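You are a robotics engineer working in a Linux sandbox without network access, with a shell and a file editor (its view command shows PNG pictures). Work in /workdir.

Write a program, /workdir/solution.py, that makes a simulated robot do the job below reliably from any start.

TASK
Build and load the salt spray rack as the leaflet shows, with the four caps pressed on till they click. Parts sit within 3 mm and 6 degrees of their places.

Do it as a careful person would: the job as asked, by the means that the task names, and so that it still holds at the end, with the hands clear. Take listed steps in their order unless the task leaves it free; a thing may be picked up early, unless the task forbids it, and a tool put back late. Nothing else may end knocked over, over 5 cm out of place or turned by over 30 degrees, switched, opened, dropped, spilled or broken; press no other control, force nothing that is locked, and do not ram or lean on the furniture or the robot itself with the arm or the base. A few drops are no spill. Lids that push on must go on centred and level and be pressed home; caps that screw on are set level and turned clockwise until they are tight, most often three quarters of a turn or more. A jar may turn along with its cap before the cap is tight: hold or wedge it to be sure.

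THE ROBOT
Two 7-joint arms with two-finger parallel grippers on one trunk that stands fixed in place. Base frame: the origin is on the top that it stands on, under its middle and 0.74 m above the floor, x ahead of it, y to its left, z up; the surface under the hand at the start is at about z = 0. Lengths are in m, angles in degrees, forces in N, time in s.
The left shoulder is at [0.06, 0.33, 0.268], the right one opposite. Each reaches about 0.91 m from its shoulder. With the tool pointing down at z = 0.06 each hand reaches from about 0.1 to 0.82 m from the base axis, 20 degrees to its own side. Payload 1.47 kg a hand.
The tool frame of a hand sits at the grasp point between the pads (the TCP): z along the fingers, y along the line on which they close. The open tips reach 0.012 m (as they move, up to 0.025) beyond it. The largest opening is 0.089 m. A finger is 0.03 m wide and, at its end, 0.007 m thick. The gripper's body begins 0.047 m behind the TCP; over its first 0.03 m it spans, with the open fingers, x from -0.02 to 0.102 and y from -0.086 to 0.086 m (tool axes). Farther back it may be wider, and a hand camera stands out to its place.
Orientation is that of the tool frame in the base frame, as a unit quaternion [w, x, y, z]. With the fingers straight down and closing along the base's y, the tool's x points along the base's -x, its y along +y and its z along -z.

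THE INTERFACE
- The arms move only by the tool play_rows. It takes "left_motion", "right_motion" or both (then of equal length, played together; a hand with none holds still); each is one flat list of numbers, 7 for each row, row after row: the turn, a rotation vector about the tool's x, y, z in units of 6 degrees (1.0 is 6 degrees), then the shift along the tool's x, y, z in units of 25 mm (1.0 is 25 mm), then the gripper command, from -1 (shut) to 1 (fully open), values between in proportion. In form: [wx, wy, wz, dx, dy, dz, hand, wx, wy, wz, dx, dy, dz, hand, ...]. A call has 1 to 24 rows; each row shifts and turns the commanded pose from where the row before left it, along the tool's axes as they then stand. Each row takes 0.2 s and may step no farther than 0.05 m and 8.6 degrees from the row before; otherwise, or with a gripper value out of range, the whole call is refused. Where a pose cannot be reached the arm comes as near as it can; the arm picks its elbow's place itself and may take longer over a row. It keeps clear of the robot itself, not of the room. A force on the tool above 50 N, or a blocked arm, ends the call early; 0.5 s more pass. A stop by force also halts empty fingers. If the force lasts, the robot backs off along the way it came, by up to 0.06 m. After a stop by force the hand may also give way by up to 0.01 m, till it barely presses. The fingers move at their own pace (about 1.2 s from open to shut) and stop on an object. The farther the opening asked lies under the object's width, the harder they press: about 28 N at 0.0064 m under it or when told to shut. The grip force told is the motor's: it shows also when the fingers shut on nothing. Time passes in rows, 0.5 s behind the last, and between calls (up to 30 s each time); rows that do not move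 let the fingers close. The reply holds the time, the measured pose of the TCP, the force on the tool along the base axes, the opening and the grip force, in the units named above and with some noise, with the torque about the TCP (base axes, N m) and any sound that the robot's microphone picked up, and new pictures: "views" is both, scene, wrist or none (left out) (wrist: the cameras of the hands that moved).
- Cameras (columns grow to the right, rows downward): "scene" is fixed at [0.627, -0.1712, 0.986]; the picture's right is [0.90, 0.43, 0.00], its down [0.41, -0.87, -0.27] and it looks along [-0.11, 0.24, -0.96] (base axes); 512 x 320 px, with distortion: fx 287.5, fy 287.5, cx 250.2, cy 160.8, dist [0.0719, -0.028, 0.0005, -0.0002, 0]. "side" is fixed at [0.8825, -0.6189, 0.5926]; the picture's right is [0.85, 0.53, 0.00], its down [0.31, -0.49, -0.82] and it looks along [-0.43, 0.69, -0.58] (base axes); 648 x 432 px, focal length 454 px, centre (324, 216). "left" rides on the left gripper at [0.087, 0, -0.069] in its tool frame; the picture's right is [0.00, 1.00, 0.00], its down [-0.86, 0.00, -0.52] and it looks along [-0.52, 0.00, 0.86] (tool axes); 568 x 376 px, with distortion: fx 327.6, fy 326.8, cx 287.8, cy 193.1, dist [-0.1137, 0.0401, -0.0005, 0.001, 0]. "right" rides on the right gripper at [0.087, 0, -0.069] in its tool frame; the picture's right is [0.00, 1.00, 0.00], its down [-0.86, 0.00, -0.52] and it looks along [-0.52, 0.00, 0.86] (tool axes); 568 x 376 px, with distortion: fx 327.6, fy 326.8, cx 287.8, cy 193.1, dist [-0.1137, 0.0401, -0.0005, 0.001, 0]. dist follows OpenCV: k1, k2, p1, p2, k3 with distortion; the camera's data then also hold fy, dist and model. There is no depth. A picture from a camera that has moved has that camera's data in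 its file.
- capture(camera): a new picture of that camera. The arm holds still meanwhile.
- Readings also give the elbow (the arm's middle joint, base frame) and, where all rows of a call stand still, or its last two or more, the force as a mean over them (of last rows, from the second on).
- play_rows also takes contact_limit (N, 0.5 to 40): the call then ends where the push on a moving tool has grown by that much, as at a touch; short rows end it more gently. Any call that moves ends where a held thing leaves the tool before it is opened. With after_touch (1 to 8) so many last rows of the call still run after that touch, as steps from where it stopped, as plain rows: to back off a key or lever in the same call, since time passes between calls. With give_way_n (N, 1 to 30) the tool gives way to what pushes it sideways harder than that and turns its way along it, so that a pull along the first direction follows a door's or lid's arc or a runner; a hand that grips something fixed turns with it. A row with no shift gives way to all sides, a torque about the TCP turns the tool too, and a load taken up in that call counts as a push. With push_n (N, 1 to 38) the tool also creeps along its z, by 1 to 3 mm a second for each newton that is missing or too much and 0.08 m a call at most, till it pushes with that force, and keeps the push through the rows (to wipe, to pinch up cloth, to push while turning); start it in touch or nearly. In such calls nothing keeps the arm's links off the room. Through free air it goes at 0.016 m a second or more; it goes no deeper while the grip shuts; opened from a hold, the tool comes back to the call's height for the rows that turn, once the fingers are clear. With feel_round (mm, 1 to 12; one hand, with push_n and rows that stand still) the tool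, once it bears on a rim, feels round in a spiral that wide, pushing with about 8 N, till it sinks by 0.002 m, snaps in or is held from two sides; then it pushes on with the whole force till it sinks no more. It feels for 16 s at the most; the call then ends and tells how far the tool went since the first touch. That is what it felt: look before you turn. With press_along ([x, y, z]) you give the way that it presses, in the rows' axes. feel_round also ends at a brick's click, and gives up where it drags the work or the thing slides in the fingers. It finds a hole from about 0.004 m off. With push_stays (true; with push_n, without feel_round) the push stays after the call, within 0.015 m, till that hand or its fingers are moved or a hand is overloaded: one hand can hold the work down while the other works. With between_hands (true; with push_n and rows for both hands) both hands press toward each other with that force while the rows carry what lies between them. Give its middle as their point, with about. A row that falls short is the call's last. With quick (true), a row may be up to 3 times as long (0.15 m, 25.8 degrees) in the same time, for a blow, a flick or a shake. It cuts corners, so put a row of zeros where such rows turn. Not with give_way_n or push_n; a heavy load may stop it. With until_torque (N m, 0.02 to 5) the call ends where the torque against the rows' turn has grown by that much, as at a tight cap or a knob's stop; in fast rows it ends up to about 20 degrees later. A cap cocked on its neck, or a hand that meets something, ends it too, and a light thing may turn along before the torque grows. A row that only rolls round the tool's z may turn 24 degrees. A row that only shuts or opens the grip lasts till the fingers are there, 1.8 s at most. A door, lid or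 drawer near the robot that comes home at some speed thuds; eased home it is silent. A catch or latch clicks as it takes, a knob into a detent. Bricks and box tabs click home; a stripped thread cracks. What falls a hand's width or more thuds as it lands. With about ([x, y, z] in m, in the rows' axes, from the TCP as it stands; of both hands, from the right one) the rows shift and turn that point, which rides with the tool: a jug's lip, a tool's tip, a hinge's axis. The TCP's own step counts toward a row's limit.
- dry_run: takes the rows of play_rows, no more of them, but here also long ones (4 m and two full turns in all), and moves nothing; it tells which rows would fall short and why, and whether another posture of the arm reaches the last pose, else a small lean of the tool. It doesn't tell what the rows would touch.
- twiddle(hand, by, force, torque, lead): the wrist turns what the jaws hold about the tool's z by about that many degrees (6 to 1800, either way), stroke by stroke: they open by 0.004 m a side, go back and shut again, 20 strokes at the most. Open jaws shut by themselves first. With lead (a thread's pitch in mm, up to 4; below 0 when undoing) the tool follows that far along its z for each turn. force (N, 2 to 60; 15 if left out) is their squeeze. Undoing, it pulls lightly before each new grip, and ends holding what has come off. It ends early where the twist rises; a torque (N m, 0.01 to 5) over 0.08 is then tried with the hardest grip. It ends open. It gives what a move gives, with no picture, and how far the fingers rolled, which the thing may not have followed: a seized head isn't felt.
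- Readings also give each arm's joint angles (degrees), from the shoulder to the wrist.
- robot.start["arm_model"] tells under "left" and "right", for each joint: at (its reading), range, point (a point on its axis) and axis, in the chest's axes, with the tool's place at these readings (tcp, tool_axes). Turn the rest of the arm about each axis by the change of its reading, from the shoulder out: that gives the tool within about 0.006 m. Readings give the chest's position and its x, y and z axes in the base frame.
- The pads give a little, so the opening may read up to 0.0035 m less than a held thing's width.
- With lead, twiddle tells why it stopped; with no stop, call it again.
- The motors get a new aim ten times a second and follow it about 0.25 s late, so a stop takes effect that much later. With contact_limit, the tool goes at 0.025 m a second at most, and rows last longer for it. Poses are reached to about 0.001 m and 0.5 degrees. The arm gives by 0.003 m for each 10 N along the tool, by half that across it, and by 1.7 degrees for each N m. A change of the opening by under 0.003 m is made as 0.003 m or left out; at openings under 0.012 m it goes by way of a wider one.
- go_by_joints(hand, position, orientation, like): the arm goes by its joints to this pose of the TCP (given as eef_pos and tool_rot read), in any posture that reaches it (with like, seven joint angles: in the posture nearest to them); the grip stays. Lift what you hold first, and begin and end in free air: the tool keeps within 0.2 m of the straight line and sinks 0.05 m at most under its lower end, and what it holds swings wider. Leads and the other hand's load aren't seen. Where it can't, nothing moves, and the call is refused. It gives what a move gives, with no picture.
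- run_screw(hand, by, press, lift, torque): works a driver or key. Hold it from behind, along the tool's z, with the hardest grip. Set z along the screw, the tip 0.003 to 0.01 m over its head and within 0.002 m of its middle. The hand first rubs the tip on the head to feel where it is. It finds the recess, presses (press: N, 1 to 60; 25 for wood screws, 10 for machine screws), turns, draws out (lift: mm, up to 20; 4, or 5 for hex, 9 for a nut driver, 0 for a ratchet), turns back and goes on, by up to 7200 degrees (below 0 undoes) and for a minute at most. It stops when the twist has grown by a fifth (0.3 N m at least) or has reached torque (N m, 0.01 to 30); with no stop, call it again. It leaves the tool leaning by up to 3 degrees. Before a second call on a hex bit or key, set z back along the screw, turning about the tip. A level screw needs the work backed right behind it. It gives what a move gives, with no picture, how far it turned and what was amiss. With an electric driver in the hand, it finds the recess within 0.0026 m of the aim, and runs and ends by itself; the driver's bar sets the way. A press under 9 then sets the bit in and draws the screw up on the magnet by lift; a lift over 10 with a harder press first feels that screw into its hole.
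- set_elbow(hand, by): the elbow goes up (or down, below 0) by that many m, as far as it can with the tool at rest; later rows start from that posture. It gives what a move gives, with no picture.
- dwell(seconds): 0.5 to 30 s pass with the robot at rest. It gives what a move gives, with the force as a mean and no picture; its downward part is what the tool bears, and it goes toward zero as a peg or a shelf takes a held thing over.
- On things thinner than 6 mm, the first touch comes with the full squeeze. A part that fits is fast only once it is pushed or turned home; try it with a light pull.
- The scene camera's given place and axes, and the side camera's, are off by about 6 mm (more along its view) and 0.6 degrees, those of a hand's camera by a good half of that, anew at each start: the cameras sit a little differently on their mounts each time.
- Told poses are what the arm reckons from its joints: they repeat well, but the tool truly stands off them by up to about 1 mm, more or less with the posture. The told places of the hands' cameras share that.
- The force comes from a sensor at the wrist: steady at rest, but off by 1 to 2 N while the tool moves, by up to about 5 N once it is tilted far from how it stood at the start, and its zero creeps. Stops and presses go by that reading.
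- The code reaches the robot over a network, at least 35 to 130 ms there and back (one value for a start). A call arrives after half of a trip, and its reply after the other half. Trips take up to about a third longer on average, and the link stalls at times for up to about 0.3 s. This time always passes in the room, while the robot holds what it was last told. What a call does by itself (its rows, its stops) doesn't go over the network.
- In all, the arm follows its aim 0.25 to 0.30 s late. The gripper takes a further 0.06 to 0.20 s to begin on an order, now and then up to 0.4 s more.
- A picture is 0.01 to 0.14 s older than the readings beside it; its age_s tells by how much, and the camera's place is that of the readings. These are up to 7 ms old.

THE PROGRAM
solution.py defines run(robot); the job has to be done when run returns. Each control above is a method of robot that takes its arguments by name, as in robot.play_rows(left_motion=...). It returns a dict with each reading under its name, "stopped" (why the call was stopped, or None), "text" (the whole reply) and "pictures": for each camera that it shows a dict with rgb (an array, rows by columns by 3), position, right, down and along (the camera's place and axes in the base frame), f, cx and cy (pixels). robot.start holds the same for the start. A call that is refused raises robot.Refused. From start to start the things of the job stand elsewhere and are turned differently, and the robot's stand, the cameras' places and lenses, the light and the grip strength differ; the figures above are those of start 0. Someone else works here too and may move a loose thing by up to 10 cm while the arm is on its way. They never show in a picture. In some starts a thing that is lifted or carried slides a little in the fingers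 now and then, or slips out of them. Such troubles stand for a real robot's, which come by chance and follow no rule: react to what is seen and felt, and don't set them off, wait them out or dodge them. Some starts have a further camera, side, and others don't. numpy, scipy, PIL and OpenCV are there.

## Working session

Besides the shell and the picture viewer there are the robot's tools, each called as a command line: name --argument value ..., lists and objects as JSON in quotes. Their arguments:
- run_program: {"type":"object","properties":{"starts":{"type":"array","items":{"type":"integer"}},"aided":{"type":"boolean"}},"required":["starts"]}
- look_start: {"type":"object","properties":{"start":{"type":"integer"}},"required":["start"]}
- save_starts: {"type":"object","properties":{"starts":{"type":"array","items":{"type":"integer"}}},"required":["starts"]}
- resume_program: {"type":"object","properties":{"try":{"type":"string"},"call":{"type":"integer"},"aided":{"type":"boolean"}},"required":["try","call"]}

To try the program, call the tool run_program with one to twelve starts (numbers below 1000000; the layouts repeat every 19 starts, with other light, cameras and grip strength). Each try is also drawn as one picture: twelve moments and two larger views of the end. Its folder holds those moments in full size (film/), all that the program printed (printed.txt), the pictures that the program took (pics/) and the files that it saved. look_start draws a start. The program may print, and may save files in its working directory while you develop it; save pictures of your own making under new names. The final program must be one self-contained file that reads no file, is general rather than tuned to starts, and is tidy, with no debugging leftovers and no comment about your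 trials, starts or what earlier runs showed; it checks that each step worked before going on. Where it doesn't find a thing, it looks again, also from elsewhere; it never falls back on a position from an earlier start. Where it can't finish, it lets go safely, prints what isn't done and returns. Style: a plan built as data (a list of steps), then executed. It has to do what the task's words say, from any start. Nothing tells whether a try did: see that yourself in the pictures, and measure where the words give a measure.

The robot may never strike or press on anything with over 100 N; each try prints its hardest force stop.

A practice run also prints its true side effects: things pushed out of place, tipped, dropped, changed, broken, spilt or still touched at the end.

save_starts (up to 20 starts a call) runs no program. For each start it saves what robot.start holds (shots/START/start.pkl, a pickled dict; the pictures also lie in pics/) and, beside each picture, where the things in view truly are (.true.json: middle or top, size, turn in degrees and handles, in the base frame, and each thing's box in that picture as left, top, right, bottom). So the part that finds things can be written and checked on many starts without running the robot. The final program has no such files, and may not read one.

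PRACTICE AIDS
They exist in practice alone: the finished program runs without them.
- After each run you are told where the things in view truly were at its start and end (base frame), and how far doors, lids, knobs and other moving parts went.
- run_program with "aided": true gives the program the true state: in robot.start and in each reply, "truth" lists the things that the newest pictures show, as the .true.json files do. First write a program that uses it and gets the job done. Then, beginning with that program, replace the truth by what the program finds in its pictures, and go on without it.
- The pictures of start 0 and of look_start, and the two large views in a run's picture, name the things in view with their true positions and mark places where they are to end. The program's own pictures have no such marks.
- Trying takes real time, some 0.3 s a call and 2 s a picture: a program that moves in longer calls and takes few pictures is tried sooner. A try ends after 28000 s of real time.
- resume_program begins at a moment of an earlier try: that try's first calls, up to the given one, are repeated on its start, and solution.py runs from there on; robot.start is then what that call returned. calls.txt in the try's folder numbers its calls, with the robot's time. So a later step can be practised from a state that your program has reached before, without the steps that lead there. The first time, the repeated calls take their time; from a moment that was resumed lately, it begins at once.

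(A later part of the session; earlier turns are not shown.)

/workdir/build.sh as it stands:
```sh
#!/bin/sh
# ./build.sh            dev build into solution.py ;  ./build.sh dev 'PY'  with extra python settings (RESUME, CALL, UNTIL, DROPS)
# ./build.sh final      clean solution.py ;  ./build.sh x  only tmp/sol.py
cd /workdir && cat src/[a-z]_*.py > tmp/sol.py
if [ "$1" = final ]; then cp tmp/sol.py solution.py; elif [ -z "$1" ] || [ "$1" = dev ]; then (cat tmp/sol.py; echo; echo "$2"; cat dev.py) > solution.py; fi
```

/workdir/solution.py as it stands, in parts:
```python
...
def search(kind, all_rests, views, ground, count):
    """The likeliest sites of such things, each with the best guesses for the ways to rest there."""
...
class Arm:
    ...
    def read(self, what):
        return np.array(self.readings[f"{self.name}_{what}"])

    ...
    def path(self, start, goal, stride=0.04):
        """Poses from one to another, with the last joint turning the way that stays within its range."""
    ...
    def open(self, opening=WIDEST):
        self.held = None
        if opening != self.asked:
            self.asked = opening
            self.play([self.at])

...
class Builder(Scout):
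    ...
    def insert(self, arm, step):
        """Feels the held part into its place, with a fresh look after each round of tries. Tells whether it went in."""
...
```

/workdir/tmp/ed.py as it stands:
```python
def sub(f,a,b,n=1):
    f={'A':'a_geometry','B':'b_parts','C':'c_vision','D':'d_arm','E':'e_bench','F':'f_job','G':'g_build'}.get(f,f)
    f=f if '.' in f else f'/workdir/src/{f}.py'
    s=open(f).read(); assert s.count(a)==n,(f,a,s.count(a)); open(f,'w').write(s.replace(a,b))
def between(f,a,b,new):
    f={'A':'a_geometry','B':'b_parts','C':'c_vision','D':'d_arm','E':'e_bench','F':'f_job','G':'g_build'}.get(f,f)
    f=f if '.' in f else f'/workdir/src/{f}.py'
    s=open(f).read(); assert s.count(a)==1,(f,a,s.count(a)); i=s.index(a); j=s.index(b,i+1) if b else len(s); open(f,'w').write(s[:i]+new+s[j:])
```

```bash
cd /workdir && cat src/f_job.py
```

```text
# -------------------------------------------------------- moving and looking

SWEEP = [(0.28, 0.25, 180), (0.47, 0.30, 180), (0.47, 0.33, -90), (0.47, 0.28, 90), (0.50, 0.02, 90)]
LEVEL = (4, 4, 0.4, 0.2, 0.2, 4)
FINGER_GREY = (1.045, 1.0, 0.955)


class Scout:
    """Takes the hands about the bench without touching anything, and finds out where things are."""

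    def __init__(self, robot):
        readings = dict(robot.start)
        self.arms = [Arm(robot, name, readings) for name in ("right", "left")]
        self.bench = Bench()
        self.active = self.arms[0]
        self.looks = []         # each spot that was looked at, with the line of sight

    def partner(self, arm):
        return self.arms[arm is self.arms[0]]

    def raised(self, arm, tool, height):
        """The pose lifted till hand and load are above that height, and drawn in if that is out of reach."""
        corners = vertices_of(HAND + fingers(arm.asked))
        if arm.held:
            corners = np.vstack([corners, apply(arm.held.pose, arm.held.kind.vertices)])
        tool = shift(z=max(height - apply(tool, corners)[:, 2].min(), 0)) @ tool
        while arm.joints(tool)[3] < 0.012 and tool[0, 3] > 0.3:
            tool = pose(-0.005 * arm.outward(tool[:3, 3], tool[:3, 2])) @ tool
        return tool

    def travel(self, arm, goal, alone=True):
        """Goes up, across and down to a pose by the lowest way that is clear. Tells whether there is one."""
        other = self.partner(arm)
        if alone:
            self.park(other)
            self.active = arm
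        arm.at = arm.measured
        cloud = np.vstack([self.bench.cloud(), apply(other.at, HAND_SKIN)])
        opening = arm.opening if arm.held else arm.asked

        def clear(a, b, room):
            return all(self.bench.room(arm, tool, opening, cloud, arm.held) > room for tool in arm.path(a, b, 0.025))

        for height in (0.13, 0.17, 0.22, 0.29):
            start, end = self.raised(arm, arm.at, height), self.raised(arm, goal, height)
            across = (end - start)[:3, 3] * (1, 1, 0)
            slanted = pose(unit(across) * min(start[2, 3] - arm.at[2, 3], norm(across) / 2)) @ start
            if arm.held and arm.reaches(slanted) and clear(arm.at, slanted, 0.008):
                start = slanted
            if not (clear(start, end, 0.012) and clear(end, goal, 0.002)):
                continue
            stops = [arm.at, start, end, goal]
            legs = [arm.path(a, b) for a, b in zip(stops, stops[1:]) if norm(a - b) > 0.002]
            if legs and not arm.can_follow(sum(legs, [])):
                continue
            for leg in legs:
                if not arm.play(leg):
                    raise Trouble(f"the {arm.name} arm was stopped on its way")
            arm.raise_elbow()
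            return True
        return False

    def park(self, arm):
        if norm(arm.at - arm.home) > 0.05:
            if not self.travel(arm, arm.home, alone=False):
                arm.move(self.raised(arm, arm.at, 0.3))
                arm.move(arm.home)

    def look(self, target, away, subject=None, along=np.zeros(3)):
        """A picture of a spot from a new side on which it shows well, if need be along some axis."""
        obstacles = cKDTree(self.bench.cloud(*[subject] if subject else []))
        rays = [ray for spot, ray in self.looks[::-1] if norm(spot - target) < 0.01]
        earlier = list(zip((2, 2, 0.7, 0.5, 0.3, 0.3), rays))
        cloud, options = self.bench.cloud(), []
        for arm, heading, lean, farther in product(self.arms, range(0, 360, 20), (0, 15, 30), (0, 0.07)):
            tool = arm.viewpoint(target, heading, away + farther, lean)
            if not arm.held and arm.reaches(tool):
                ray = apply(tool, arm.mount[:3, 3]) - target
                hidden = ramp(obstacles.query(np.linspace(target, target + ray, 16)[2:])[0].min(), 0.022, 0.005)
                stale = sum(weight * ramp(angle(ray, old), 42, 10) for weight, old in earlier)
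                cost = stale + 2 * hidden - 6 * abs(unit(ray) @ along) + lean / 50 + 10 * farther + arm.strain(tool) / 2
                cost += abs(arm.twist(tool) - arm.twist(arm.at)) / 500 + 0.4 * (arm is not self.active)
                options.append((cost + norm(target - arm.shoulder) * 3, arm, tool, ray))
        for _, arm, tool, ray in sorted(options, key=lambda option: option[0]):
            if self.bench.room(arm, tool, WIDEST, cloud) > 0.015:
                arm.asked = WIDEST
                if self.travel(arm, tool):
                    self.looks.append((target, ray))
                    return arm.look()
        raise Trouble("no place to look from")

    def look_around(self, target, away, count, subject=None):
        return [self.look(target, away, subject) for _ in range(count)]

    def sweep(self, offset=0.0):
        """Pictures of the whole bench from high up."""
        views = []
        for arm in self.arms:
            for x, y, heading in SWEEP:
                target = np.array((x + offset, y * arm.side, 0))
                arm.asked = WIDEST
                if self.travel(arm, arm.viewpoint(target, -heading * arm.side + 600 * offset, 0.48)):
                    views.append(arm.look())
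        return views

    def find_fixture(self, kind, views, area, support):
        """The base, the leaflet or the nearer of the rails that are built in."""
        sites = search(kind, kind.rests, views, lambda spacing: lattice(area, spacing, support).reshape(-1, 3), 3)
        starts = [shift(x) @ turn(Z, yaw) for x, yaw in product((0, -0.015, 0.015), (0, -6, 6))]
        ranks = {Thing(kind, pose(where[:3, 3]) @ start @ pose(rotation=where[:3, :3])): rank
                 for rank, ways in enumerate(sites) for (_, where), start in product(ways, starts)}
        for thing in ranks:
            fit([thing], views, (10, 10, 0.4, 0.3, 0.3, 6), (12, 10, 8, 6, 5, 4, 3, 3))
        best = max(ranks, default=None,
                   key=lambda thing: thing.score - 0.04 * ranks[thing] - 5 * (kind is RAIL) * thing.position[0])
        if not best or best.score < 0.2:
            raise Trouble(f"the {kind.name} is not in sight")
        if kind is not LEAFLET and best.pose[0, 0] < 0:
            best.pose = best.pose @ turn(Z, 180)
        return best

    def find_rack(self):
        """Looks whether the base, with all that is on it, still stands where it did, and follows it if not."""
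        bench = self.bench
        views = self.look_around(bench.base.position + 0.04 * Z, 0.31, 3)
        landmark = bench.built.get(next(step for step in PLAN if step.kind is RAIL), bench.base)
        seen = bench.track(landmark, views, LEVEL)
        if seen.score < 0.45:
            for view in views:
                view.allow_for([])
            with suppress(Trouble):
                found = self.find_fixture(landmark.kind, views, around(seen.position, 0.12), landmark.foot)
                seen = found if found.score > seen.score + 0.15 else seen
        if seen.score > 0.35:
            bench.carry_rack(seen.pose @ inv(landmark.pose))
        return views

    def calibrate(self, arm, far_views):
        """Finds how a hand's camera sits on its mount, by looking at the base from three sides."""
        base, views = self.bench.base, [view for view in far_views if view.camera is arm.camera]
        for heading in (90, 180, 270)[::int(arm.side)]:
            if self.travel(arm, arm.viewpoint(base.position + 0.02 * X, heading, 0.28)):
                views.append(arm.look())
        seen = [Thing(BASE, levelled(base.pose, BASE_MIDDLE))] + [Thing(RAIL, rail.pose) for rail in self.bench.loose]
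        slacks = [(10, 10, 0.02, 0.02, 0.02, 5)] + [LOOSE] * len(self.bench.loose)
        fit(seen, views, slacks, (14, 12, 10, 8, 6, 4, 3, 2, 2, 2), camera=arm.camera)
        if seen[0].score < 0.55:
            arm.camera.error[:] = 0
            raise Trouble(f"the {arm.name} camera does not agree with the base")
        base.pose = seen[0].pose
        return views

    def balance_colours(self, views):
        """Sets each camera's gains so that the base shows as a plain grey; till that is found, by the fingers."""
        def greys(view):
            if not self.bench.base:
                return view.raw[cv2.erode(np.uint8(view.bare > 0), np.ones((25, 25)), borderValue=0) > 0] / FINGER_GREY
            spots = apply(self.bench.base.pose, lattice(((-0.03, -0.07), (0.04, 0.07)), 0.02, 0.012).reshape(-1, 3))
            return view.lookup(view.raw, view.project(spots[view.sees(spots)]))

        for arm in self.arms:
            samples = np.vstack([np.zeros((0, 3))] + [greys(view) for view in views if view.camera is arm.camera])
            if len(samples):
                gains = np.float32(1 / np.median(samples, axis=0))
                arm.camera.gains = gains / gains.mean()
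        for view in views:
            view.update()

    def survey(self, offset):
        """Finds everything on the bench."""
        bench = self.bench
        views = self.sweep(offset)
        bench.base, bench.loose = None, []
        self.balance_colours(views)
        bench.base = self.find_fixture(BASE, views, ((0.25, -0.45), (0.72, 0.45)), MAT_TOP)
        self.balance_colours(views)
        bench.leaflet = self.find_fixture(LEAFLET, views, ((0.10, -0.35), (0.50, 0.35)), 0)
        bench.chart_mat(views)
        bench.adopt(RAIL, views)
        views = [view for arm in self.arms[::-1] for view in self.calibrate(arm, views)]
        self.balance_colours(views)
        bench.leaflet = bench.track(bench.leaflet, views, (10, 10, 0.4, 0.3, 1, 6))
        if bench.leaflet.score < 0.35:
            raise Trouble("the leaflet is not where it seemed to be")
        bench.loose = []
        for kind in PARTS:
            bench.adopt(kind, views)
        bench.chart_mat(views)

    def scans(self, near):
        """Sets of pictures, each with the area that it shows: around a spot first, then all over the bench."""
        for away, reach in ((0.30, 0.14), (0.40, 0.22)):
            yield self.look_around(near * (1, 1, 0), away, 3), around(near, reach)
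        yield self.sweep(0.02), BENCH
        for spot in (self.bench.mat.position + y * Y for y in (0, -0.26, 0.26)):
            yield self.look_around(spot, 0.34, 4), around(spot, 0.2)

    def confirm(self, thing):
        """Tells whether a look from close by shows a part at or near its place."""
        with suppress(Trouble):
            self.examine(thing)
            return True
        return False

    def hunt(self, kind, near):
        """Finds the missing parts of a kind, and on the way those that were knocked off their places around a spot."""
        bench, checked = self.bench, []
        if bench.missing(kind) <= 0:
            return
        neighbours = [thing for thing in bench.loose if norm((thing.position - near)[:2]) < 0.15]
        for views, area in self.scans(near):
            while neighbours:
                if bench.track(thing := neighbours.pop(), views, RESTING).score < 0.45 and not self.confirm(thing):
                    bench.loose.remove(thing)
            for sought in filter(bench.missing, PARTS):
                for thing in bench.likenesses(sought, views, area, 4, fallen=area is not BENCH)[:3]:
                    new = not any(map(thing.overlaps, checked + bench.loose))
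                    if new and thing.score > 0.15 and bench.missing(sought) > 0:
                        thing.fallen = True
                        (bench.loose if self.confirm(thing) else checked).append(thing)
            if bench.missing(kind) <= 0:
                return
        raise DeadEnd(f"a {kind.name} is nowhere to be seen")

    def examine(self, thing):
        """Finds a loose part's exact pose from close by."""
        bench, kind = self.bench, thing.kind
        top = thing.position + (0.03 * thing.axis if kind is COUPON else 0)
        views = self.look_around(top, 0.27 if kind is RAIL else 0.20, 2, thing)
        for last in (False, True):
            found = bench.recognise(thing, views)
            if last or found and found.score > 0.6:
                break
            views.append(self.look(top, 0.22, thing))
        if not found:
            raise Lost(thing)
        if kind is CAP:
            found = righted(found, views)
        elif kind is COUPON:
            found = laid_flat(found)
        thing.pose, thing.score, thing.looks = found.pose, found.score, found.looks
```

```bash
cd /workdir && cat src/g_build.py
```

```text
# ------------------------------------------------------------------ building

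HOVER = 0.036
PRESS_IN_GRASP, PRESS_WITH_TIPS = 17, 42      # N
OPENINGS = (0.016, 0), (0.008, 0.6)           # how much wider than a part the fingers come to it, each with its cost


@dataclass
class Pick:
    """A way to take a loose part."""
    cost: float = np.inf
    arm: Arm = None
    grasp: Grasp = None
    opening: float = 0.0
    way: np.ndarray = None      # the direction from which the fingers come, and in which they leave

    @property
    def from_above(self):
        return self.way[2] > 0.6


class Builder(Scout):
    """Takes the parts and builds them in."""

    def __init__(self, robot):
        super().__init__(robot)
        self.missed = []        # tool poses at which a grasp came to nothing
        self.barred = []        # tool poses to which the arm found no way
        self.pressed = set()    # steps whose caps have been pressed home

    @property
    def undone(self):
        return [step for step in PLAN if step not in self.bench.built or step.kind is CAP and step not in self.pressed]

    def placings(self, arm, step, held):
        """The turns of a part about its axis in which this arm can put it in."""
        seat, lift = self.bench.seat(step), shift(z=step.kind.depth + HOVER)
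        turns = [turn(Z, spin) for spin in range(0, 360, step.kind.period)]
        return [spin for spin in turns if all(arm.reaches(place @ spin @ inv(held)) for place in (seat, lift @ seat))]

    def can_build(self, arm, step, grasp):
        straight = abs(grasp.lean) < 15 or step.kind is not CAP
        return grasp.role == "top" and straight and bool(self.placings(arm, step, inv(grasp.pose)))

    def tightness(self, arm, tool, opening, way, cloud):
        """The cost of bringing the open fingers to a pose; infinite if more than their tips may brush something."""
        over, rooms = self.bench.tips_over_floor(tool, opening), []
        for back in (0 * way, 0.03 * way, 0.07 * way, 0.07 * way + 0.04 * Z):
            rooms.append(self.bench.room(arm, pose(back) @ tool, opening, cloud))
            if over < -0.004 or rooms[-1] < (0.003 if back.any() else -0.006):
                return np.inf
        return 1.5 * ramp(min(rooms), 0.012, 0) + 9 * ramp(min(rooms), 0.001, -0.006) + 7 * ramp(over, 0, -0.004)

    def approaches(self, thing, grasp, overhead):
        """The ways to a hold by which the part also comes out: from above or, with slanting fingers, from the side."""
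        tool, skin = thing.pose @ grasp.pose, apply(thing.pose, thing.kind.skin[:200])
        closing, backward = tool[:3, 1], -tool[:3, 2] * (1, 1, 0)
        if distance(HAND + fingers(grasp.width + 0.004), apply(inv(tool), skin)).min() > -0.001:
            for way, cost in [(Z, 0), (unit(backward) + 0.3 * Z, 1.5)][:2 if norm(backward) > 0.35 else 1]:
                way = unit(way - closing * (way @ closing))
                gaps = [thing.distance(overhead - back * way).min() for back in (0, 0.015, 0.03, 0.05, 0.07)]
                if min(gaps) > min(gaps[0], 0) - 0.003:
                    yield way, cost

    def doubt(self, tool):
        """The cost of a tool pose for being like those that have failed at the same spot."""
        missed, barred = ([bad for bad in poses if norm((tool - bad)[:3, 3]) < 0.02]
                          for poses in (self.missed, self.barred))
        closing_alike = sum(abs(tool[:3, 1] @ bad[:3, 1]) > 0.8 for bad in missed)
        return 2 * closing_alike + 20 * sum(ramp(norm(tool - bad), 0.4, 0) for bad in barred)

    def choose_pick(self, thing):
        """The best way to take a part; its cost is infinite if there is none."""
        cloud, step, options, best = self.bench.cloud(thing), self.bench.next_step(thing.kind), [], Pick()
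        cloud = np.vstack([cloud[norm(cloud - thing.position, axis=1) < 0.3], -Z])
        overhead = np.vstack([cloud[(thing.distance(cloud) < 0.075) & (cloud[:, 2] > 0.036)], -Z])
        tools = thing.pose @ np.array([grasp.pose for grasp in thing.kind.grasps])
        for grasp, tool, tilt in zip(thing.kind.grasps, tools, angle(tools[:, :3, 2], -Z)):
            if tilt < 62:
                cost = {"top": 0, "foot": 3, "spare": 6}[grasp.role] + grasp.cost + tilt / 25 + 2 * (tilt > 50)
                cost += self.doubt(tool)
                options += [(cost + norm(tool[:3, 3] - arm.shoulder) + 0.1 * (arm is not self.active), arm, grasp, tool)
                            for arm in self.arms]
        for cost, arm, grasp, tool in sorted(options, key=lambda option: option[0]):
            if cost < best.cost and arm.reaches(tool) and arm.reaches(shift(z=0.04) @ tool):
                cost += arm.strain(tool) + 2 * (grasp.role == "top" and not self.can_build(arm, step, grasp))
                for (way, detour), (spare, narrow) in product(self.approaches(thing, grasp, overhead), OPENINGS):
                    if (total := cost + detour + narrow) < best.cost:
                        total += self.tightness(arm, tool, grasp.width + spare, way, cloud)
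                        best = min(best, Pick(total, arm, grasp, grasp.width + spare, way), key=lambda pick: pick.cost)
        return best

    def see_held(self, arm, view, slack):
        """Corrects where the held part is taken to be in the hand."""
        seen = self.bench.track(Thing(arm.held.kind, view.tool @ arm.held.pose), [view], slack, frame=view.tool)
        if seen.score > 0.4:
            arm.held.pose = inv(view.tool) @ seen.pose
        return seen

    def close_on(self, arm, thing, grasp):
        """Shuts the fingers on a part. Tells whether they have it."""
        arm.shut()
        if abs(arm.opening - grasp.width) > min(0.004, grasp.width * 0.6):
            return False
        off = difference(arm.measured, thing.pose @ grasp.pose)
        arm.held = Thing(thing.kind, nudged(np.eye(4), off * (1, 0, 1, 0, 1, 0)) @ inv(grasp.pose))
        arm.grasp = grasp
        arm.rested = np.eye(4) if grasp.role == "top" else pose(rotation=thing.pose[:3, :3])
        return True

    def reach_for(self, thing):
        """Brings a hand to the start of the best pick that it can get to. Gives the pick and the step back to there."""
        for _ in range(10):
            pick = self.choose_pick(thing)
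            arm = pick.arm
            if not arm:
                raise DeadEnd(f"there is no room to take the {thing.kind.name}")
            tool = thing.pose @ pick.grasp.pose
            over_it = thing.top + 0.022 + finger_reach(pick.opening) - tool[2, 3]
            back = pose(pick.way * (over_it if pick.from_above else 0.07))
            arm.asked = pick.opening
            if self.travel(arm, back @ tool) and arm.can_follow([tool]):
                return pick, back
            self.barred.append(tool)
        raise DeadEnd(f"there is no way to the {thing.kind.name}")

    def take(self, thing):
        """Picks a loose part up and gives the arm that has it."""
        pick, back = self.reach_for(thing)
        arm, grasp, way = pick.arm, pick.grasp, pick.way
        view = arm.look()
        seen = self.bench.track(thing, [view], LEVEL)
        if view.sees(apply(thing.pose, thing.kind.skin)).mean() > 0.3:
            if seen.score < 0.35 or norm(seen.position - thing.position) > 0.004:
                raise Trouble(f"the {thing.kind.name} has moved")
            thing.pose = seen.pose
        tool = thing.pose @ grasp.pose
        arm.hone(back @ tool)
        arm.move(tool, contact_limit=4)
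        arrived = (arm.measured - tool)[:3, 3] @ way < 0.0025
        if arrived and thing.kind is COUPON and grasp.role != "top":
            arm.move(shift(z=-0.003) @ tool)        # tips that don't bear on the support ride up on so flat a thing
        if not (arrived and self.close_on(arm, thing, grasp)):
            arm.open(pick.opening)
            arm.move(back @ tool)
            self.missed.append(tool)
            raise Trouble(f"the fingers did not get hold of the {thing.kind.name}")
        self.bench.loose.remove(thing)
        arm.move((pose(0.018 * way) if pick.from_above else back) @ arm.at, 0.01)
        return arm

    def let_go(self, arm):
        """Opens the fingers just enough and draws them off upward. Gives the part as it was left."""
        thing = arm.load
        arm.open(arm.grasp.width + 0.011)
        arm.move(shift(z=max(thing.top + 0.045 + finger_reach(arm.asked) - arm.at[2, 3], 0.02)) @ arm.at, 0.02)
        return thing

    def set_down(self, arm):
        """Puts the held part on a bare place of the board, where it can be taken up again well."""
        bench, kind = self.bench, arm.held.kind
        resting, cloud, options = shift(z=-Thing(kind, arm.rested).foot) @ arm.rested, bench.cloud(), []
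        for spot, yaw in product(bench.free_spots(self.arms)[::2], range(0, 360, 45)):
            thing = Thing(kind, pose(spot) @ turn(Z, yaw) @ resting)
            tool = thing.pose @ inv(arm.held.pose)
            if arm.reaches(tool) and bench.room(arm, tool, arm.grasp.width + 0.016, cloud, arm.held) > 0.01:
                options.append((self.choose_pick(thing).cost + arm.strain(tool), tool))
            if len(options) == 16:
                break
        for _, tool in sorted(options, key=lambda option: option[0]):
            if self.travel(arm, shift(z=0.015) @ tool):
                arm.move(shift(z=-0.008) @ tool, 0.0025, contact_limit=3)
                return bench.loose.append(self.let_go(arm))
        raise Trouble("there is no bare place on the board")

    def second_holds(self, giver, step):
        """The holds on a held part's top that leave room for the giving hand, each with its cost."""
        taker, kind = self.partner(giver), giver.held.kind
        holds, leaning = ([grasp for grasp in kind.grasps if grasp.role == "top" and abs(grasp.lean) == lean]
                          for lean in (0, 12))
        if kind is not CAP and not any(self.can_build(taker, step, grasp) for grasp in holds):
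            holds = [grasp for grasp in leaning if self.can_build(taker, step, grasp)] or holds
        tips = FINGER_SKIN + (giver.opening - 0.022) / 2 * Y * np.sign(FINGER_SKIN)
        hand = apply(inv(giver.held.pose), np.vstack([HAND_SKIN, tips]))
        for grasp in holds:
            solids = HAND + fingers(grasp.width) + fingers(grasp.width + 0.012)
            gap = distance(solids, apply(inv(grasp.pose), hand)).min()
            if gap > 0:
                yield grasp, grasp.cost + ramp(gap, 0.008, 0) + 1.5 * ramp(gap, 0.002, 0)

    def meetings(self, giver, step):
        """Poses in which a part can change hands, as (giver's pose, taker's grasp), the best first."""
        taker, holds = self.partner(giver), list(self.second_holds(giver, step))
        cloud, room = self.bench.cloud(), self.bench.room
        for spot, height in product(self.bench.free_spots(self.arms)[::8][:3], (0.17, 0.21, 0.26)):
            options = []
            for tilt, twist in product((45, 65, 90), range(-135, 136, 15)):
                tool = giver.untwisted(spot + height * Z, apply(turn(X, -tilt * giver.side), -Z)) @ turn(Z, twist)
                for grasp, cost in holds:
                    other = tool @ giver.held.pose @ grasp.pose
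                    facing = other[2, 2] < 0.1 and other[1, 2] * giver.side > 0.3
                    if facing and giver.reaches(tool) and taker.reaches(other):
                        askew = abs(other[0, 2]) + abs(other[2, 2] - tool[2, 2])
                        options.append((cost + askew + giver.strain(tool) + taker.strain(other), tool, other, grasp))
            for _, tool, other, grasp in sorted(options, key=lambda option: option[0])[:12]:
                if min(room(giver, tool, 0.03, cloud, giver.held), room(taker, other, 0.04, cloud)) > 0.02:
                    yield tool, grasp

    def hand_over(self, giver, step):
        """Has the other hand take the part by its top, and gives that arm."""
        taker, back = self.partner(giver), shift(z=-0.045)
        for tool, grasp in islice(self.meetings(giver, step), 6):
            taker.asked = grasp.width + 0.012
            if self.travel(giver, tool) and self.travel(taker, giver.load.pose @ grasp.pose @ back, alone=False):
                break
        else:
            raise Trouble("the hands find no place to meet")
        self.see_held(giver, giver.look(), (0.7, 0.5, 2, 0.3, 3, 0.3))
        view, thing = taker.look(), giver.load
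        view.allow_for([Thing(Kind("fingers", ANY, fingers(giver.opening)[:4]), giver.measured)])
        seen = Thing(thing.kind, thing.pose)
        fit([seen], [view], (2, 2, 0.7, 1, 1, 1), (7, 5, 4, 3, 2, 2), view.tool)
        thing = seen if seen.score > 0.5 else thing
        taker.hone(thing.pose @ grasp.pose @ shift(z=-0.03))
        if not taker.move(thing.pose @ grasp.pose, contact_limit=3):
            taker.move(taker.at @ shift(z=-0.001))
        if not self.close_on(taker, thing, grasp):
            taker.open(grasp.width + 0.012)
            taker.move(taker.at @ back)
            raise Trouble(f"the {taker.name} hand did not get hold of the {thing.kind.name}")
        giver.open(giver.grasp.width + 0.014)
        giver.move(giver.at @ shift(z=-0.07), 0.02)
        self.park(giver)
        return taker

    def aim(self, arm, step):
        """Looks at the part in the hand and at what is to take it. Tells whether that was found."""
        bench, view = self.bench, arm.look()
        held = self.see_held(arm, view, (0.3, 0.5, 3, 0.3, 2, 0.3))
        seat = bench.seat(step)
        socket = Thing(step.kind.socket, seat)
        view.allow_for(bench.things + [held])
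        fit([socket], [view], (3, 3, 0.2, 0.1, 0.1, 0.5), (10, 8, 6, 4, 3, 2, 2))
        if socket.score > 0.5:
            bench.carry_rack(socket.pose @ inv(seat))
        return socket.score > 0.5

    def press(self, arm, most):
        """Pushes down in steps, keeping the yielding arm over the spot, till there is a click or that much force."""
        spot, idle, clicks = arm.measured, arm.read("ft_force")[2], arm.clicks
        while arm.clicks == clicks and arm.at[2, 3] > spot[2, 3] - 0.05:
            missing, now = most - abs(arm.read("ft_force")[2] - idle), arm.measured
            nudge = (spot - now)[:3, 3] * (1, 1, 0) - Z * np.clip(missing * 0.0005, 0.001, 0.003)
            upright = spot[:3, :3] @ now[:3, :3].T @ arm.at[:3, :3]
            if missing < 1.5 or not arm.move(pose(arm.at[:3, 3] + nudge, upright)):
                break
        arm.move(shift(z=0.001) @ arm.measured, 0.01)

    def hover(self, arm, step):
        """Brings the held part over its place, or a rail beside it so as to see the posts. Gives the part's turn."""
        seat, cloud = self.bench.seat(step), self.bench.cloud()

        def cost(spin):
            tool = seat @ shift(z=0.006) @ spin @ inv(arm.held.pose)
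            facing = unit((seat[:3, 3] - self.bench.base.position) * (1, 1, 0)) @ tool[:3, 0]
            room = self.bench.room(arm, tool, arm.grasp.width + 0.011, cloud)
            return arm.strain(tool) + 3 * ramp(room, 0.012, -0.004) - 0.3 * facing

        for spin in sorted(self.placings(arm, step, arm.held.pose), key=cost)[:4]:
            tool = seat @ shift(z=step.kind.depth + HOVER) @ spin @ inv(arm.held.pose)
            if self.travel(arm, shift(x=0.06) @ tool @ shift(x=0.05) if step.kind is RAIL else tool):
                return spin
        raise Trouble("there is no way to the place")

    def lower(self, arm, step):
        """Lowers the held part till it bears on something. Tells whether it is in its socket then."""
        kind, level = step.kind, self.bench.seat(step)[2, 3]
        beyond = shift(z=level - arm.load.position[2] - 0.006) @ arm.at
        arm.move(beyond, 0.0025, contact_limit=3 if kind is COUPON else 6)
        if kind is CAP:
            self.press(arm, PRESS_IN_GRASP)
        return arm.load.position[2] - level < kind.depth - 0.006

    def line_up(self, arm, step, spin, offset):
        """Brings the held part to just above its socket. Tells whether it got there without touching anything."""
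        def tool(lift):
            return self.bench.seat(step) @ shift(*offset, step.kind.depth + lift) @ spin @ inv(arm.held.pose)

        if norm((arm.at - tool(0))[:2, 3]) > 0.01:
            arm.move(tool(HOVER), 0.03)
        if arm.move(tool(0.005), contact_limit=6):
            arm.hone(tool(0.005))
            return True
        arm.move(shift(z=0.008) @ arm.at)
        return False

    def feel_in(self, arm, step):
        """Tries the held part in its socket, and feels round for that if need be. Tells whether it went in."""
        inside = self.lower(arm, step)
        if not inside and not step.kind.tries:
            arm.feel_round()
            inside = self.lower(arm, step)
        if not inside:
            arm.move(shift(z=0.008) @ arm.at)
        return inside

    def insert(self, arm, step):
        """Feels the held part into its place, with a fresh look after each round of tries. Tells whether it went in."""
        offsets = step.kind.tries or [(0, 0)]
        for count in (1, 7, len(offsets)):
            spin = self.hover(arm, step)
            if not self.aim(arm, step):
                self.find_rack()
                spin = self.hover(arm, step)
                self.aim(arm, step)
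            for offset in offsets[:count]:
                if not self.line_up(arm, step, spin, offset):
                    break
                if self.feel_in(arm, step):
                    return True
        return False

    def over_cap(self, step):
        """Brings a hand over a cap on its post. Gives the arm and its pose for shut fingers to touch the cap."""
        cloud, top = self.bench.cloud(), self.bench.seat(step)[:3, 3] + (0.0085 + finger_reach(0)) * Z
        tools = [pose(top) @ turn(Z, yaw) @ POINTING_DOWN for yaw in range(0, 360, 15)]
        options = [(arm.strain(tool) + norm(arm.at - tool) / 4 + (arm is not self.active), arm, tool)
                   for arm, tool in product(self.arms, tools) if arm.reaches(tool)]
        for _, arm, tool in sorted(options, key=lambda option: option[0]):
            if self.bench.room(arm, shift(z=0.016) @ tool, 0, cloud) > 0.01 and self.travel(arm, shift(z=0.036) @ tool):
                return arm, tool
        raise Trouble("there is no way to press the cap")

    def press_home(self, step):
        """Presses a cap that sits on its post with the tips of the shut fingers, twice if it doesn't click at once."""
        arm, tool = self.over_cap(step)
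        arm.open(0)
        clicks = arm.clicks
        for _ in range(2):
            if arm.clicks == clicks:
                arm.hone(shift(z=0.016) @ tool)
                arm.move(shift(z=-0.006) @ tool, 0.0025, contact_limit=5)
                self.press(arm, PRESS_WITH_TIPS)
        self.pressed.add(step)
        arm.move(shift(z=0.045) @ tool)
        arm.open(0.035)
        self.verify(step, [arm.look()])

    def sight(self, step, views):
        """The part of a step as the views show it in or over its seat, and how far it is from having sunk in."""
        kind, seat, tries = step.kind, self.bench.seat(step), []
        for view in views:
            view.allow_for(self.bench.others(self.bench.built.get(step)))
        foot = shift(z=kind.vertices[:, 2].min())
        lifts = np.arange(0, kind.depth + 0.003, 0.005) if len(views) > 1 else (0,)
        for lift, lean in product(lifts, (0, -3.5, 3.5) if kind is COUPON else (0,)):
            tries.append(Thing(kind, shift(z=lift) @ seat @ foot @ turn(Y, lean) @ inv(foot)))
            fit(tries[-1:], views, (1.5, 1.5, 2, 1, 1, 3) if len(views) > 1 else (1.5, 1.5, 0.5, 0.5, 0.5, 3))
        seen = max(tries, key=lambda thing: thing.score - 10 * abs(thing.position[2] - seat[2, 3]))
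        off = seen.position - seat[:3, 3]
        high = abs(off[2]) * (0.6 if kind is COUPON else 1)
        return seen, max(high, norm(off[:2]) * 0.6, angle(seen.axis, Z) * 0.0005)

    def verify(self, step, views):
        """Books a step as done if its part is seen in its seat, from close by if these views leave a doubt."""
        bench = self.bench
        for doubts in range(3):
            seen, off = self.sight(step, views)
            if doubts == 2 or seen.score > 0.55 and off < (0.0025 if len(views) > 1 else 0.0015):
                break
            if doubts:
                self.find_rack()
            views = self.look_around(bench.seat(step)[:3, 3], 0.20, 2 + doubts, bench.built.get(step))
        bench.built.pop(step, None)
        if seen.score < 0.35 or off > 0.003:
            self.pressed.discard(step)
        if seen.score > 0.35 and (off < 0.003 or step.kind is CAP and angle(seen.axis, Z) < 8):
            bench.built[step] = Thing(step.kind, bench.seat(step))
        elif seen.score > 0.5:
            bench.loose.append(replace(seen, fallen=True))
        else:
            self.hunt(step.kind, seen.position)

    def inspect(self):
        """Checks that all that was built in is still in place."""
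        views = self.find_rack()
        railed = [step.place[0] for step in self.bench.built if step.kind is RAIL]
        for step in list(self.bench.built):
            if step.kind is not POST or step.place[0] not in railed:
                self.verify(step, views)

    def attempt(self, step):
        """Brings a part nearer to its place, or into it."""
        bench = self.bench
        if step in bench.built:
            return self.press_home(step)
        parts = bench.in_the_way(step) or [thing for thing in bench.loose if thing.kind is step.kind]
        if not parts:
            return self.verify(step, [])
        thing = min(parts, key=lambda part: self.choose_pick(part).cost - part.score / 2 - 8 * bench.by_the_rack(part))
        self.examine(thing)
        arm = self.take(thing)
        if thing.kind is not step.kind:
            return self.set_down(arm)
        if arm.grasp.role == "foot":
            arm = self.hand_over(arm, step)
            if step.kind is CAP:
                return self.set_down(arm)
        if not self.can_build(arm, step, arm.grasp):
            return self.set_down(arm)
        clicks = arm.clicks
        if not self.insert(arm, step):
            self.set_down(arm)
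            self.inspect()
            return self.verify(step, [])
        self.let_go(arm)
        if arm.clicks > clicks:
            self.pressed.add(step)
        return self.verify(step, [] if step.kind is COUPON else [arm.look()])

    def mend(self, trouble):
        """Brings the hands and what is known back into order after something went wrong."""
        if isinstance(trouble, Lost):
            self.bench.loose.remove(trouble.thing)
            self.hunt(trouble.thing.kind, trouble.thing.position)
        for arm in self.arms:
            if arm.held and isinstance(trouble, Dropped):
                kind, spot = arm.held.kind, arm.load.position
                arm.open(max(arm.grasp.width + 0.011, 0.03))
                step = self.bench.next_step(kind)
                if norm((spot - self.bench.seat(step)[:3, 3])[:2]) < 0.01:
                    self.verify(step, [])
                self.hunt(kind, spot)
                if self.bench.built:
                    self.inspect()
            elif arm.held:
                self.set_down(arm)

    def advance(self):
        """Works on the first step that is not done. Tells whether all are, and a last look agrees."""
        if sum(arm.heard.pop("pop", 0) for arm in self.arms):       # some cap has come loose
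            self.pressed.clear()
            self.inspect()
        if self.undone:
            self.attempt(self.undone[0])
            return False
        self.inspect()
        return not self.undone

    def withdraw(self):
        """Puts down what is still held and takes both arms clear of everything."""
        self.mend(None)
        for arm in self.arms:
            self.park(arm)
        for arm in self.arms:
            arm.turn_shoulder_back()
        return True

    def persist(self, action, tries):
        """Repeats an action, mending what goes wrong, till it returns True. If it gets no farther, gives the reason."""
        trouble, reason, spent = None, "it would not go into place", Counter()
        while spent[len(self.undone)] < tries:
            spent[len(self.undone)] += 1
            try:
                pending, trouble = trouble, None
                if pending:
                    self.mend(pending)
                if action():
                    return None
            except (Trouble, self.arms[0].robot.Refused) as error:
                trouble = reason = error
                spent[len(self.undone)] += 3 * isinstance(error, DeadEnd)
        return reason


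def run(robot):
    builder, offsets = Builder(robot), iter((0, 0.02, -0.03))
    reason = builder.persist(lambda: builder.survey(next(offsets)) or True, 3) or builder.persist(builder.advance, 12)
    builder.persist(builder.withdraw, 2)
    undone = "; ".join(step.text for step in builder.undone)
    print(f"Not done ({reason}): {undone}" if undone else "The rack is built and loaded.")
```

```bash
cd /workdir && ./build.sh x && sed -n 345,482p tmp/sol.py; python3 -m pyflakes tmp/sol.py 2>&1 | head; awk 'length>120' tmp/sol.py | wc -l
```

```text
    rests = [Rest(shift(z=0.0085), 0, "orange", solids), Rest(shift(z=0.011) @ ON_ITS_SIDE, 180, "orange", solids)]
    holds = [*grasps("top", 0.0055 * Z, -Z, Y, 0.022, 15, [0.0065, 0.003]),
             *grasps("foot", -0.0055 * Z, Z, Y, 0.021, 15, [0.003]),
             *grasps("foot", -0.0055 * Z, X, Y, 0.021, 15, [0.007, 0.004], aside=-0.0115 * Z),
             *grasps("spare", 0 * Z, X, Y, 0.021, 15, [0.004]),
             *grasps("spare", 0 * Z, X, Z, 0.017, 30, [0.005, -0.001])]
    peg = Kind("peg", NOT_BLUE, [rod(0.012, -0.0085, 0.0035)], marks=[(rod(0.012, 0.0035, 0.0035), LIGHT)])
    return Kind("cap", ORANGE, solids, rests, [], holds, period=15, depth=0.012, socket=peg,
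                tumbles=tumbles(solids, "orange", (0, 45, 90), grid=0.003))


def bolt_kind(colour, tint, least):
    """It finds its hole by straight touches, so that the rail is not pushed sideways under its caps."""
    solids = [rod(0.016, -0.030, 0.020), rod(0.0277, 0.020, 0.030, sides=6)]
    rests = [Rest(shift(z=0.030), 60, colour, solids), Rest(shift(z=0.030) @ UPSIDE_DOWN, 60, colour, solids),
             Rest(shift(z=0.0102) @ turn(Y, 85) @ turn(Z, 30), 360, colour, solids)]
    holds = [*grasps("top", 0.025 * Z, -Z, Y, 0.024, 60, [0.007]),
             *grasps("foot", -0.015 * Z, Z, Y, 0.016, 30, [0.010]),
             *grasps("foot", -0.007 * Z, X, Y, 0.016, 15, [0.005, 0.003]),
             *grasps("spare", 0 * Z, X, Z, 0.060, 30, [0.004, -0.002])]
    hole = Kind("hole", NOT_BLUE, [rod(0.0175, 0.020, 0.020)])
    return Kind(colour + " bolt", tint, solids, rests, [], holds, period=60, depth=0.050, socket=hole,
                tumbles=tumbles(solids, colour, range(10, 180, 20)), least=least,
                tries=[(0, 0), *rod(0.0026, 0, 0, sides=6).corners, *rod(0.005, 0, 0, sides=12).corners])


BASE, LEAFLET = base_kind(), leaflet_kind()
COUPON, POST, RAIL, CAP = coupon_kind(), post_kind(), rail_kind(), cap_kind()
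BLACK_BOLT, YELLOW_BOLT = bolt_kind("black", DARK, 0.42), bolt_kind("yellow", YELLOW, 0.25)
PARTS = RAIL, POST, YELLOW_BOLT, BLACK_BOLT, CAP, COUPON
MAT = Kind("board", GREEN, [slab(0.290, 0.720, 0, MAT_TOP)])


# ---------------------------------------------------------------------- plan

@dataclass(frozen=True)
class Step:
    """A part and the place of its middle, measured from the middle of the base's top."""
    text: str
    kind: Kind
    place: tuple


def where_on_rack(x, y):
    return f"{'near' if x < 0 else 'far'} {'right' if y < 0 else 'left'}"


PLAN = [
    Step("coupon into the slot", COUPON, (0, 0, 0.035)),
    *(Step(f"{where_on_rack(x, y)} post into the base", POST, (x, y, 0.034)) for x, y in POST_HOLES),
    Step("near rail onto its posts", RAIL, (-0.045, 0, 0.065)),
    Step("far rail onto its posts", RAIL, (0.045, 0, 0.065)),
    *(Step(f"{where_on_rack(x, y)} cap pressed on", CAP, (x, y, 0.0785)) for x, y in POST_HOLES),
    Step("black bolt into the near rail", BLACK_BOLT, (-0.045, -0.045, 0.050)),
    Step("yellow bolt into the near rail", YELLOW_BOLT, (-0.045, 0.045, 0.050)),
    Step("yellow bolt into the far rail", YELLOW_BOLT, (0.045, -0.045, 0.050)),
    Step("black bolt into the far rail", BLACK_BOLT, (0.045, 0.045, 0.050)),
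]


# -------------------------------------------------------------------- vision

def camera_pose(picture):
    return pose(picture["position"], np.array([picture[axis] for axis in ("right", "down", "along")]).T)


class Camera:
    """What is known about a hand camera beyond what the robot tells."""

    def __init__(self):
        self.error = np.zeros(6)
        self.gains = np.ones(3, np.float32)


class View:
    """One picture of a hand camera."""

    def __init__(self, picture, camera, mount, opening):
        self.camera, self.lens = camera, picture
        self.told = camera_pose(picture)
        self.tool = self.told @ inv(mount)
        self.raw = cv2.GaussianBlur(np.asarray(picture["rgb"], np.float32), (0, 0), 0.7)
        self.say = 1 - 0.85 * ramp(self.raw.max(2), 243, 251)      # glare tells little about a colour
        self.update()
        self.cover = np.ones(self.raw.shape[:2], np.float32)
        self.cover[3:-3, 3:-3] = -1
        for solid in fingers(opening):
            self.paint(apply(self.tool, solid.vertices), 1)
        self.bare = self.cover.copy()

    def update(self):
        self.place()
        self.rgb = self.raw * self.camera.gains
        self.maps = {}

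    def place(self):
        self.pose = nudged(self.told, self.camera.error)
        self.inverse = inv(self.pose)

    def flatten(self, points):
        """Points as tangents off the camera's axis, with their depths."""
        local = apply(self.inverse.astype(points.dtype), points)
        depth = np.maximum(local[..., 2], 0.005)
        return local[..., :2] / depth[..., None], depth

    def pixels(self, flat):
        k1, k2, p1, p2, _ = map(float, self.lens["dist"])
        x, y = flat[..., 0], flat[..., 1]
        r2 = np.minimum(x * x + y * y, 2)
        radial = 1 + (k1 + k2 * r2) * r2
        u = x * radial + 2 * p1 * x * y + p2 * (r2 + 2 * x * x)
        v = y * radial + 2 * p2 * x * y + p1 * (r2 + 2 * y * y)
        return np.stack([self.lens["f"] * u + self.lens["cx"], self.lens["fy"] * v + self.lens["cy"]], -1)

    def project(self, points):
        return self.pixels(self.flatten(points)[0])

    def paint(self, corners, height, filled=True):
        """Notes that all below that height is hidden where the picture shows this solid, or just its rim."""
        if len(corners) <= 8:
            corners = np.vstack([np.linspace(a, b, 8) for a, b in combinations(corners, 2)])
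        hull = cv2.convexHull(np.int32(np.clip(self.project(corners), -2000, 2000)))
        cv2.polylines(self.cover, [hull], True, height, 5)
        if filled:
            cv2.fillConvexPoly(self.cover, hull, height)

    def allow_for(self, things):
        """From now on, leaves out what these things may hide, and the base's rim, which could pass for a part's."""
        solids = [apply(thing.pose, solid.vertices) for thing in things for solid in thing.kind.solids]
        self.cover = np.full_like(self.bare, -1)
        for corners in sorted(solids, key=lambda corners: corners[:, 2].max()):
            self.paint(corners, corners[:, 2].max() - 0.002)
        for base in (thing for thing in things if thing.kind is BASE):
            plate = apply(base.pose, BASE.solids[0].vertices)
            self.paint(plate[plate[:, 2] > base.position[2]], plate[:, 2].max() + 0.006, filled=False)
        self.cover = np.maximum(self.cover, self.bare)

    def lookup(self, image, pixels):
python3.13: No module named pyflakes
0
```

```bash
cd /workdir && cat > tmp/e100.py <<'EOF'
import sys; sys.path.insert(0,'tmp')
from ed import *
sub('G','''                trouble = reason = error
''','''                print(f"Setback: {error}")
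                trouble = reason = error
''')
sub('G','''    undone = "; ".join(step.text for step in builder.undone)
    print(f"Not done ({reason}): {undone}" if undone else "The rack is built and loaded.")''','''    undone = "; ".join(step.text for step in builder.undone) or "the last check"
    print(f"Not done ({reason}): {undone}" if reason else "The rack is built and loaded.")''')
EOF
python3 tmp/e100.py && ./build.sh final && python3 - <<'EOF'
import ast, re, collections
src=open('/workdir/solution.py').read()
tree=ast.parse(src)
names=set()
for n in ast.walk(tree):
    if isinstance(n,(ast.FunctionDef,ast.ClassDef)): names.add(n.name)
    elif isinstance(n,ast.alias): names.add(n.asname or n.name)
    elif isinstance(n,ast.Name) and isinstance(n.ctx,ast.Store): names.add(n.id)
    elif isinstance(n,ast.Attribute) and isinstance(n.ctx,ast.Store): names.add(n.attr)
    elif isinstance(n,ast.arg): names.add(n.arg)
for k in sorted(names):
    if len(re.findall(r'\b'+k+r'\b',src))<2: print('unused',k)
print(max(map(len,src.splitlines())), len(src.splitlines()))
print([l for l in src.splitlines() if re.search(r'open\(["\']|pickle|truth|imwrite|\.json',l)])
EOF
cp -r src tmp/src_036
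```

```text
unused __post_init__
unused run
120 1840
[]
```

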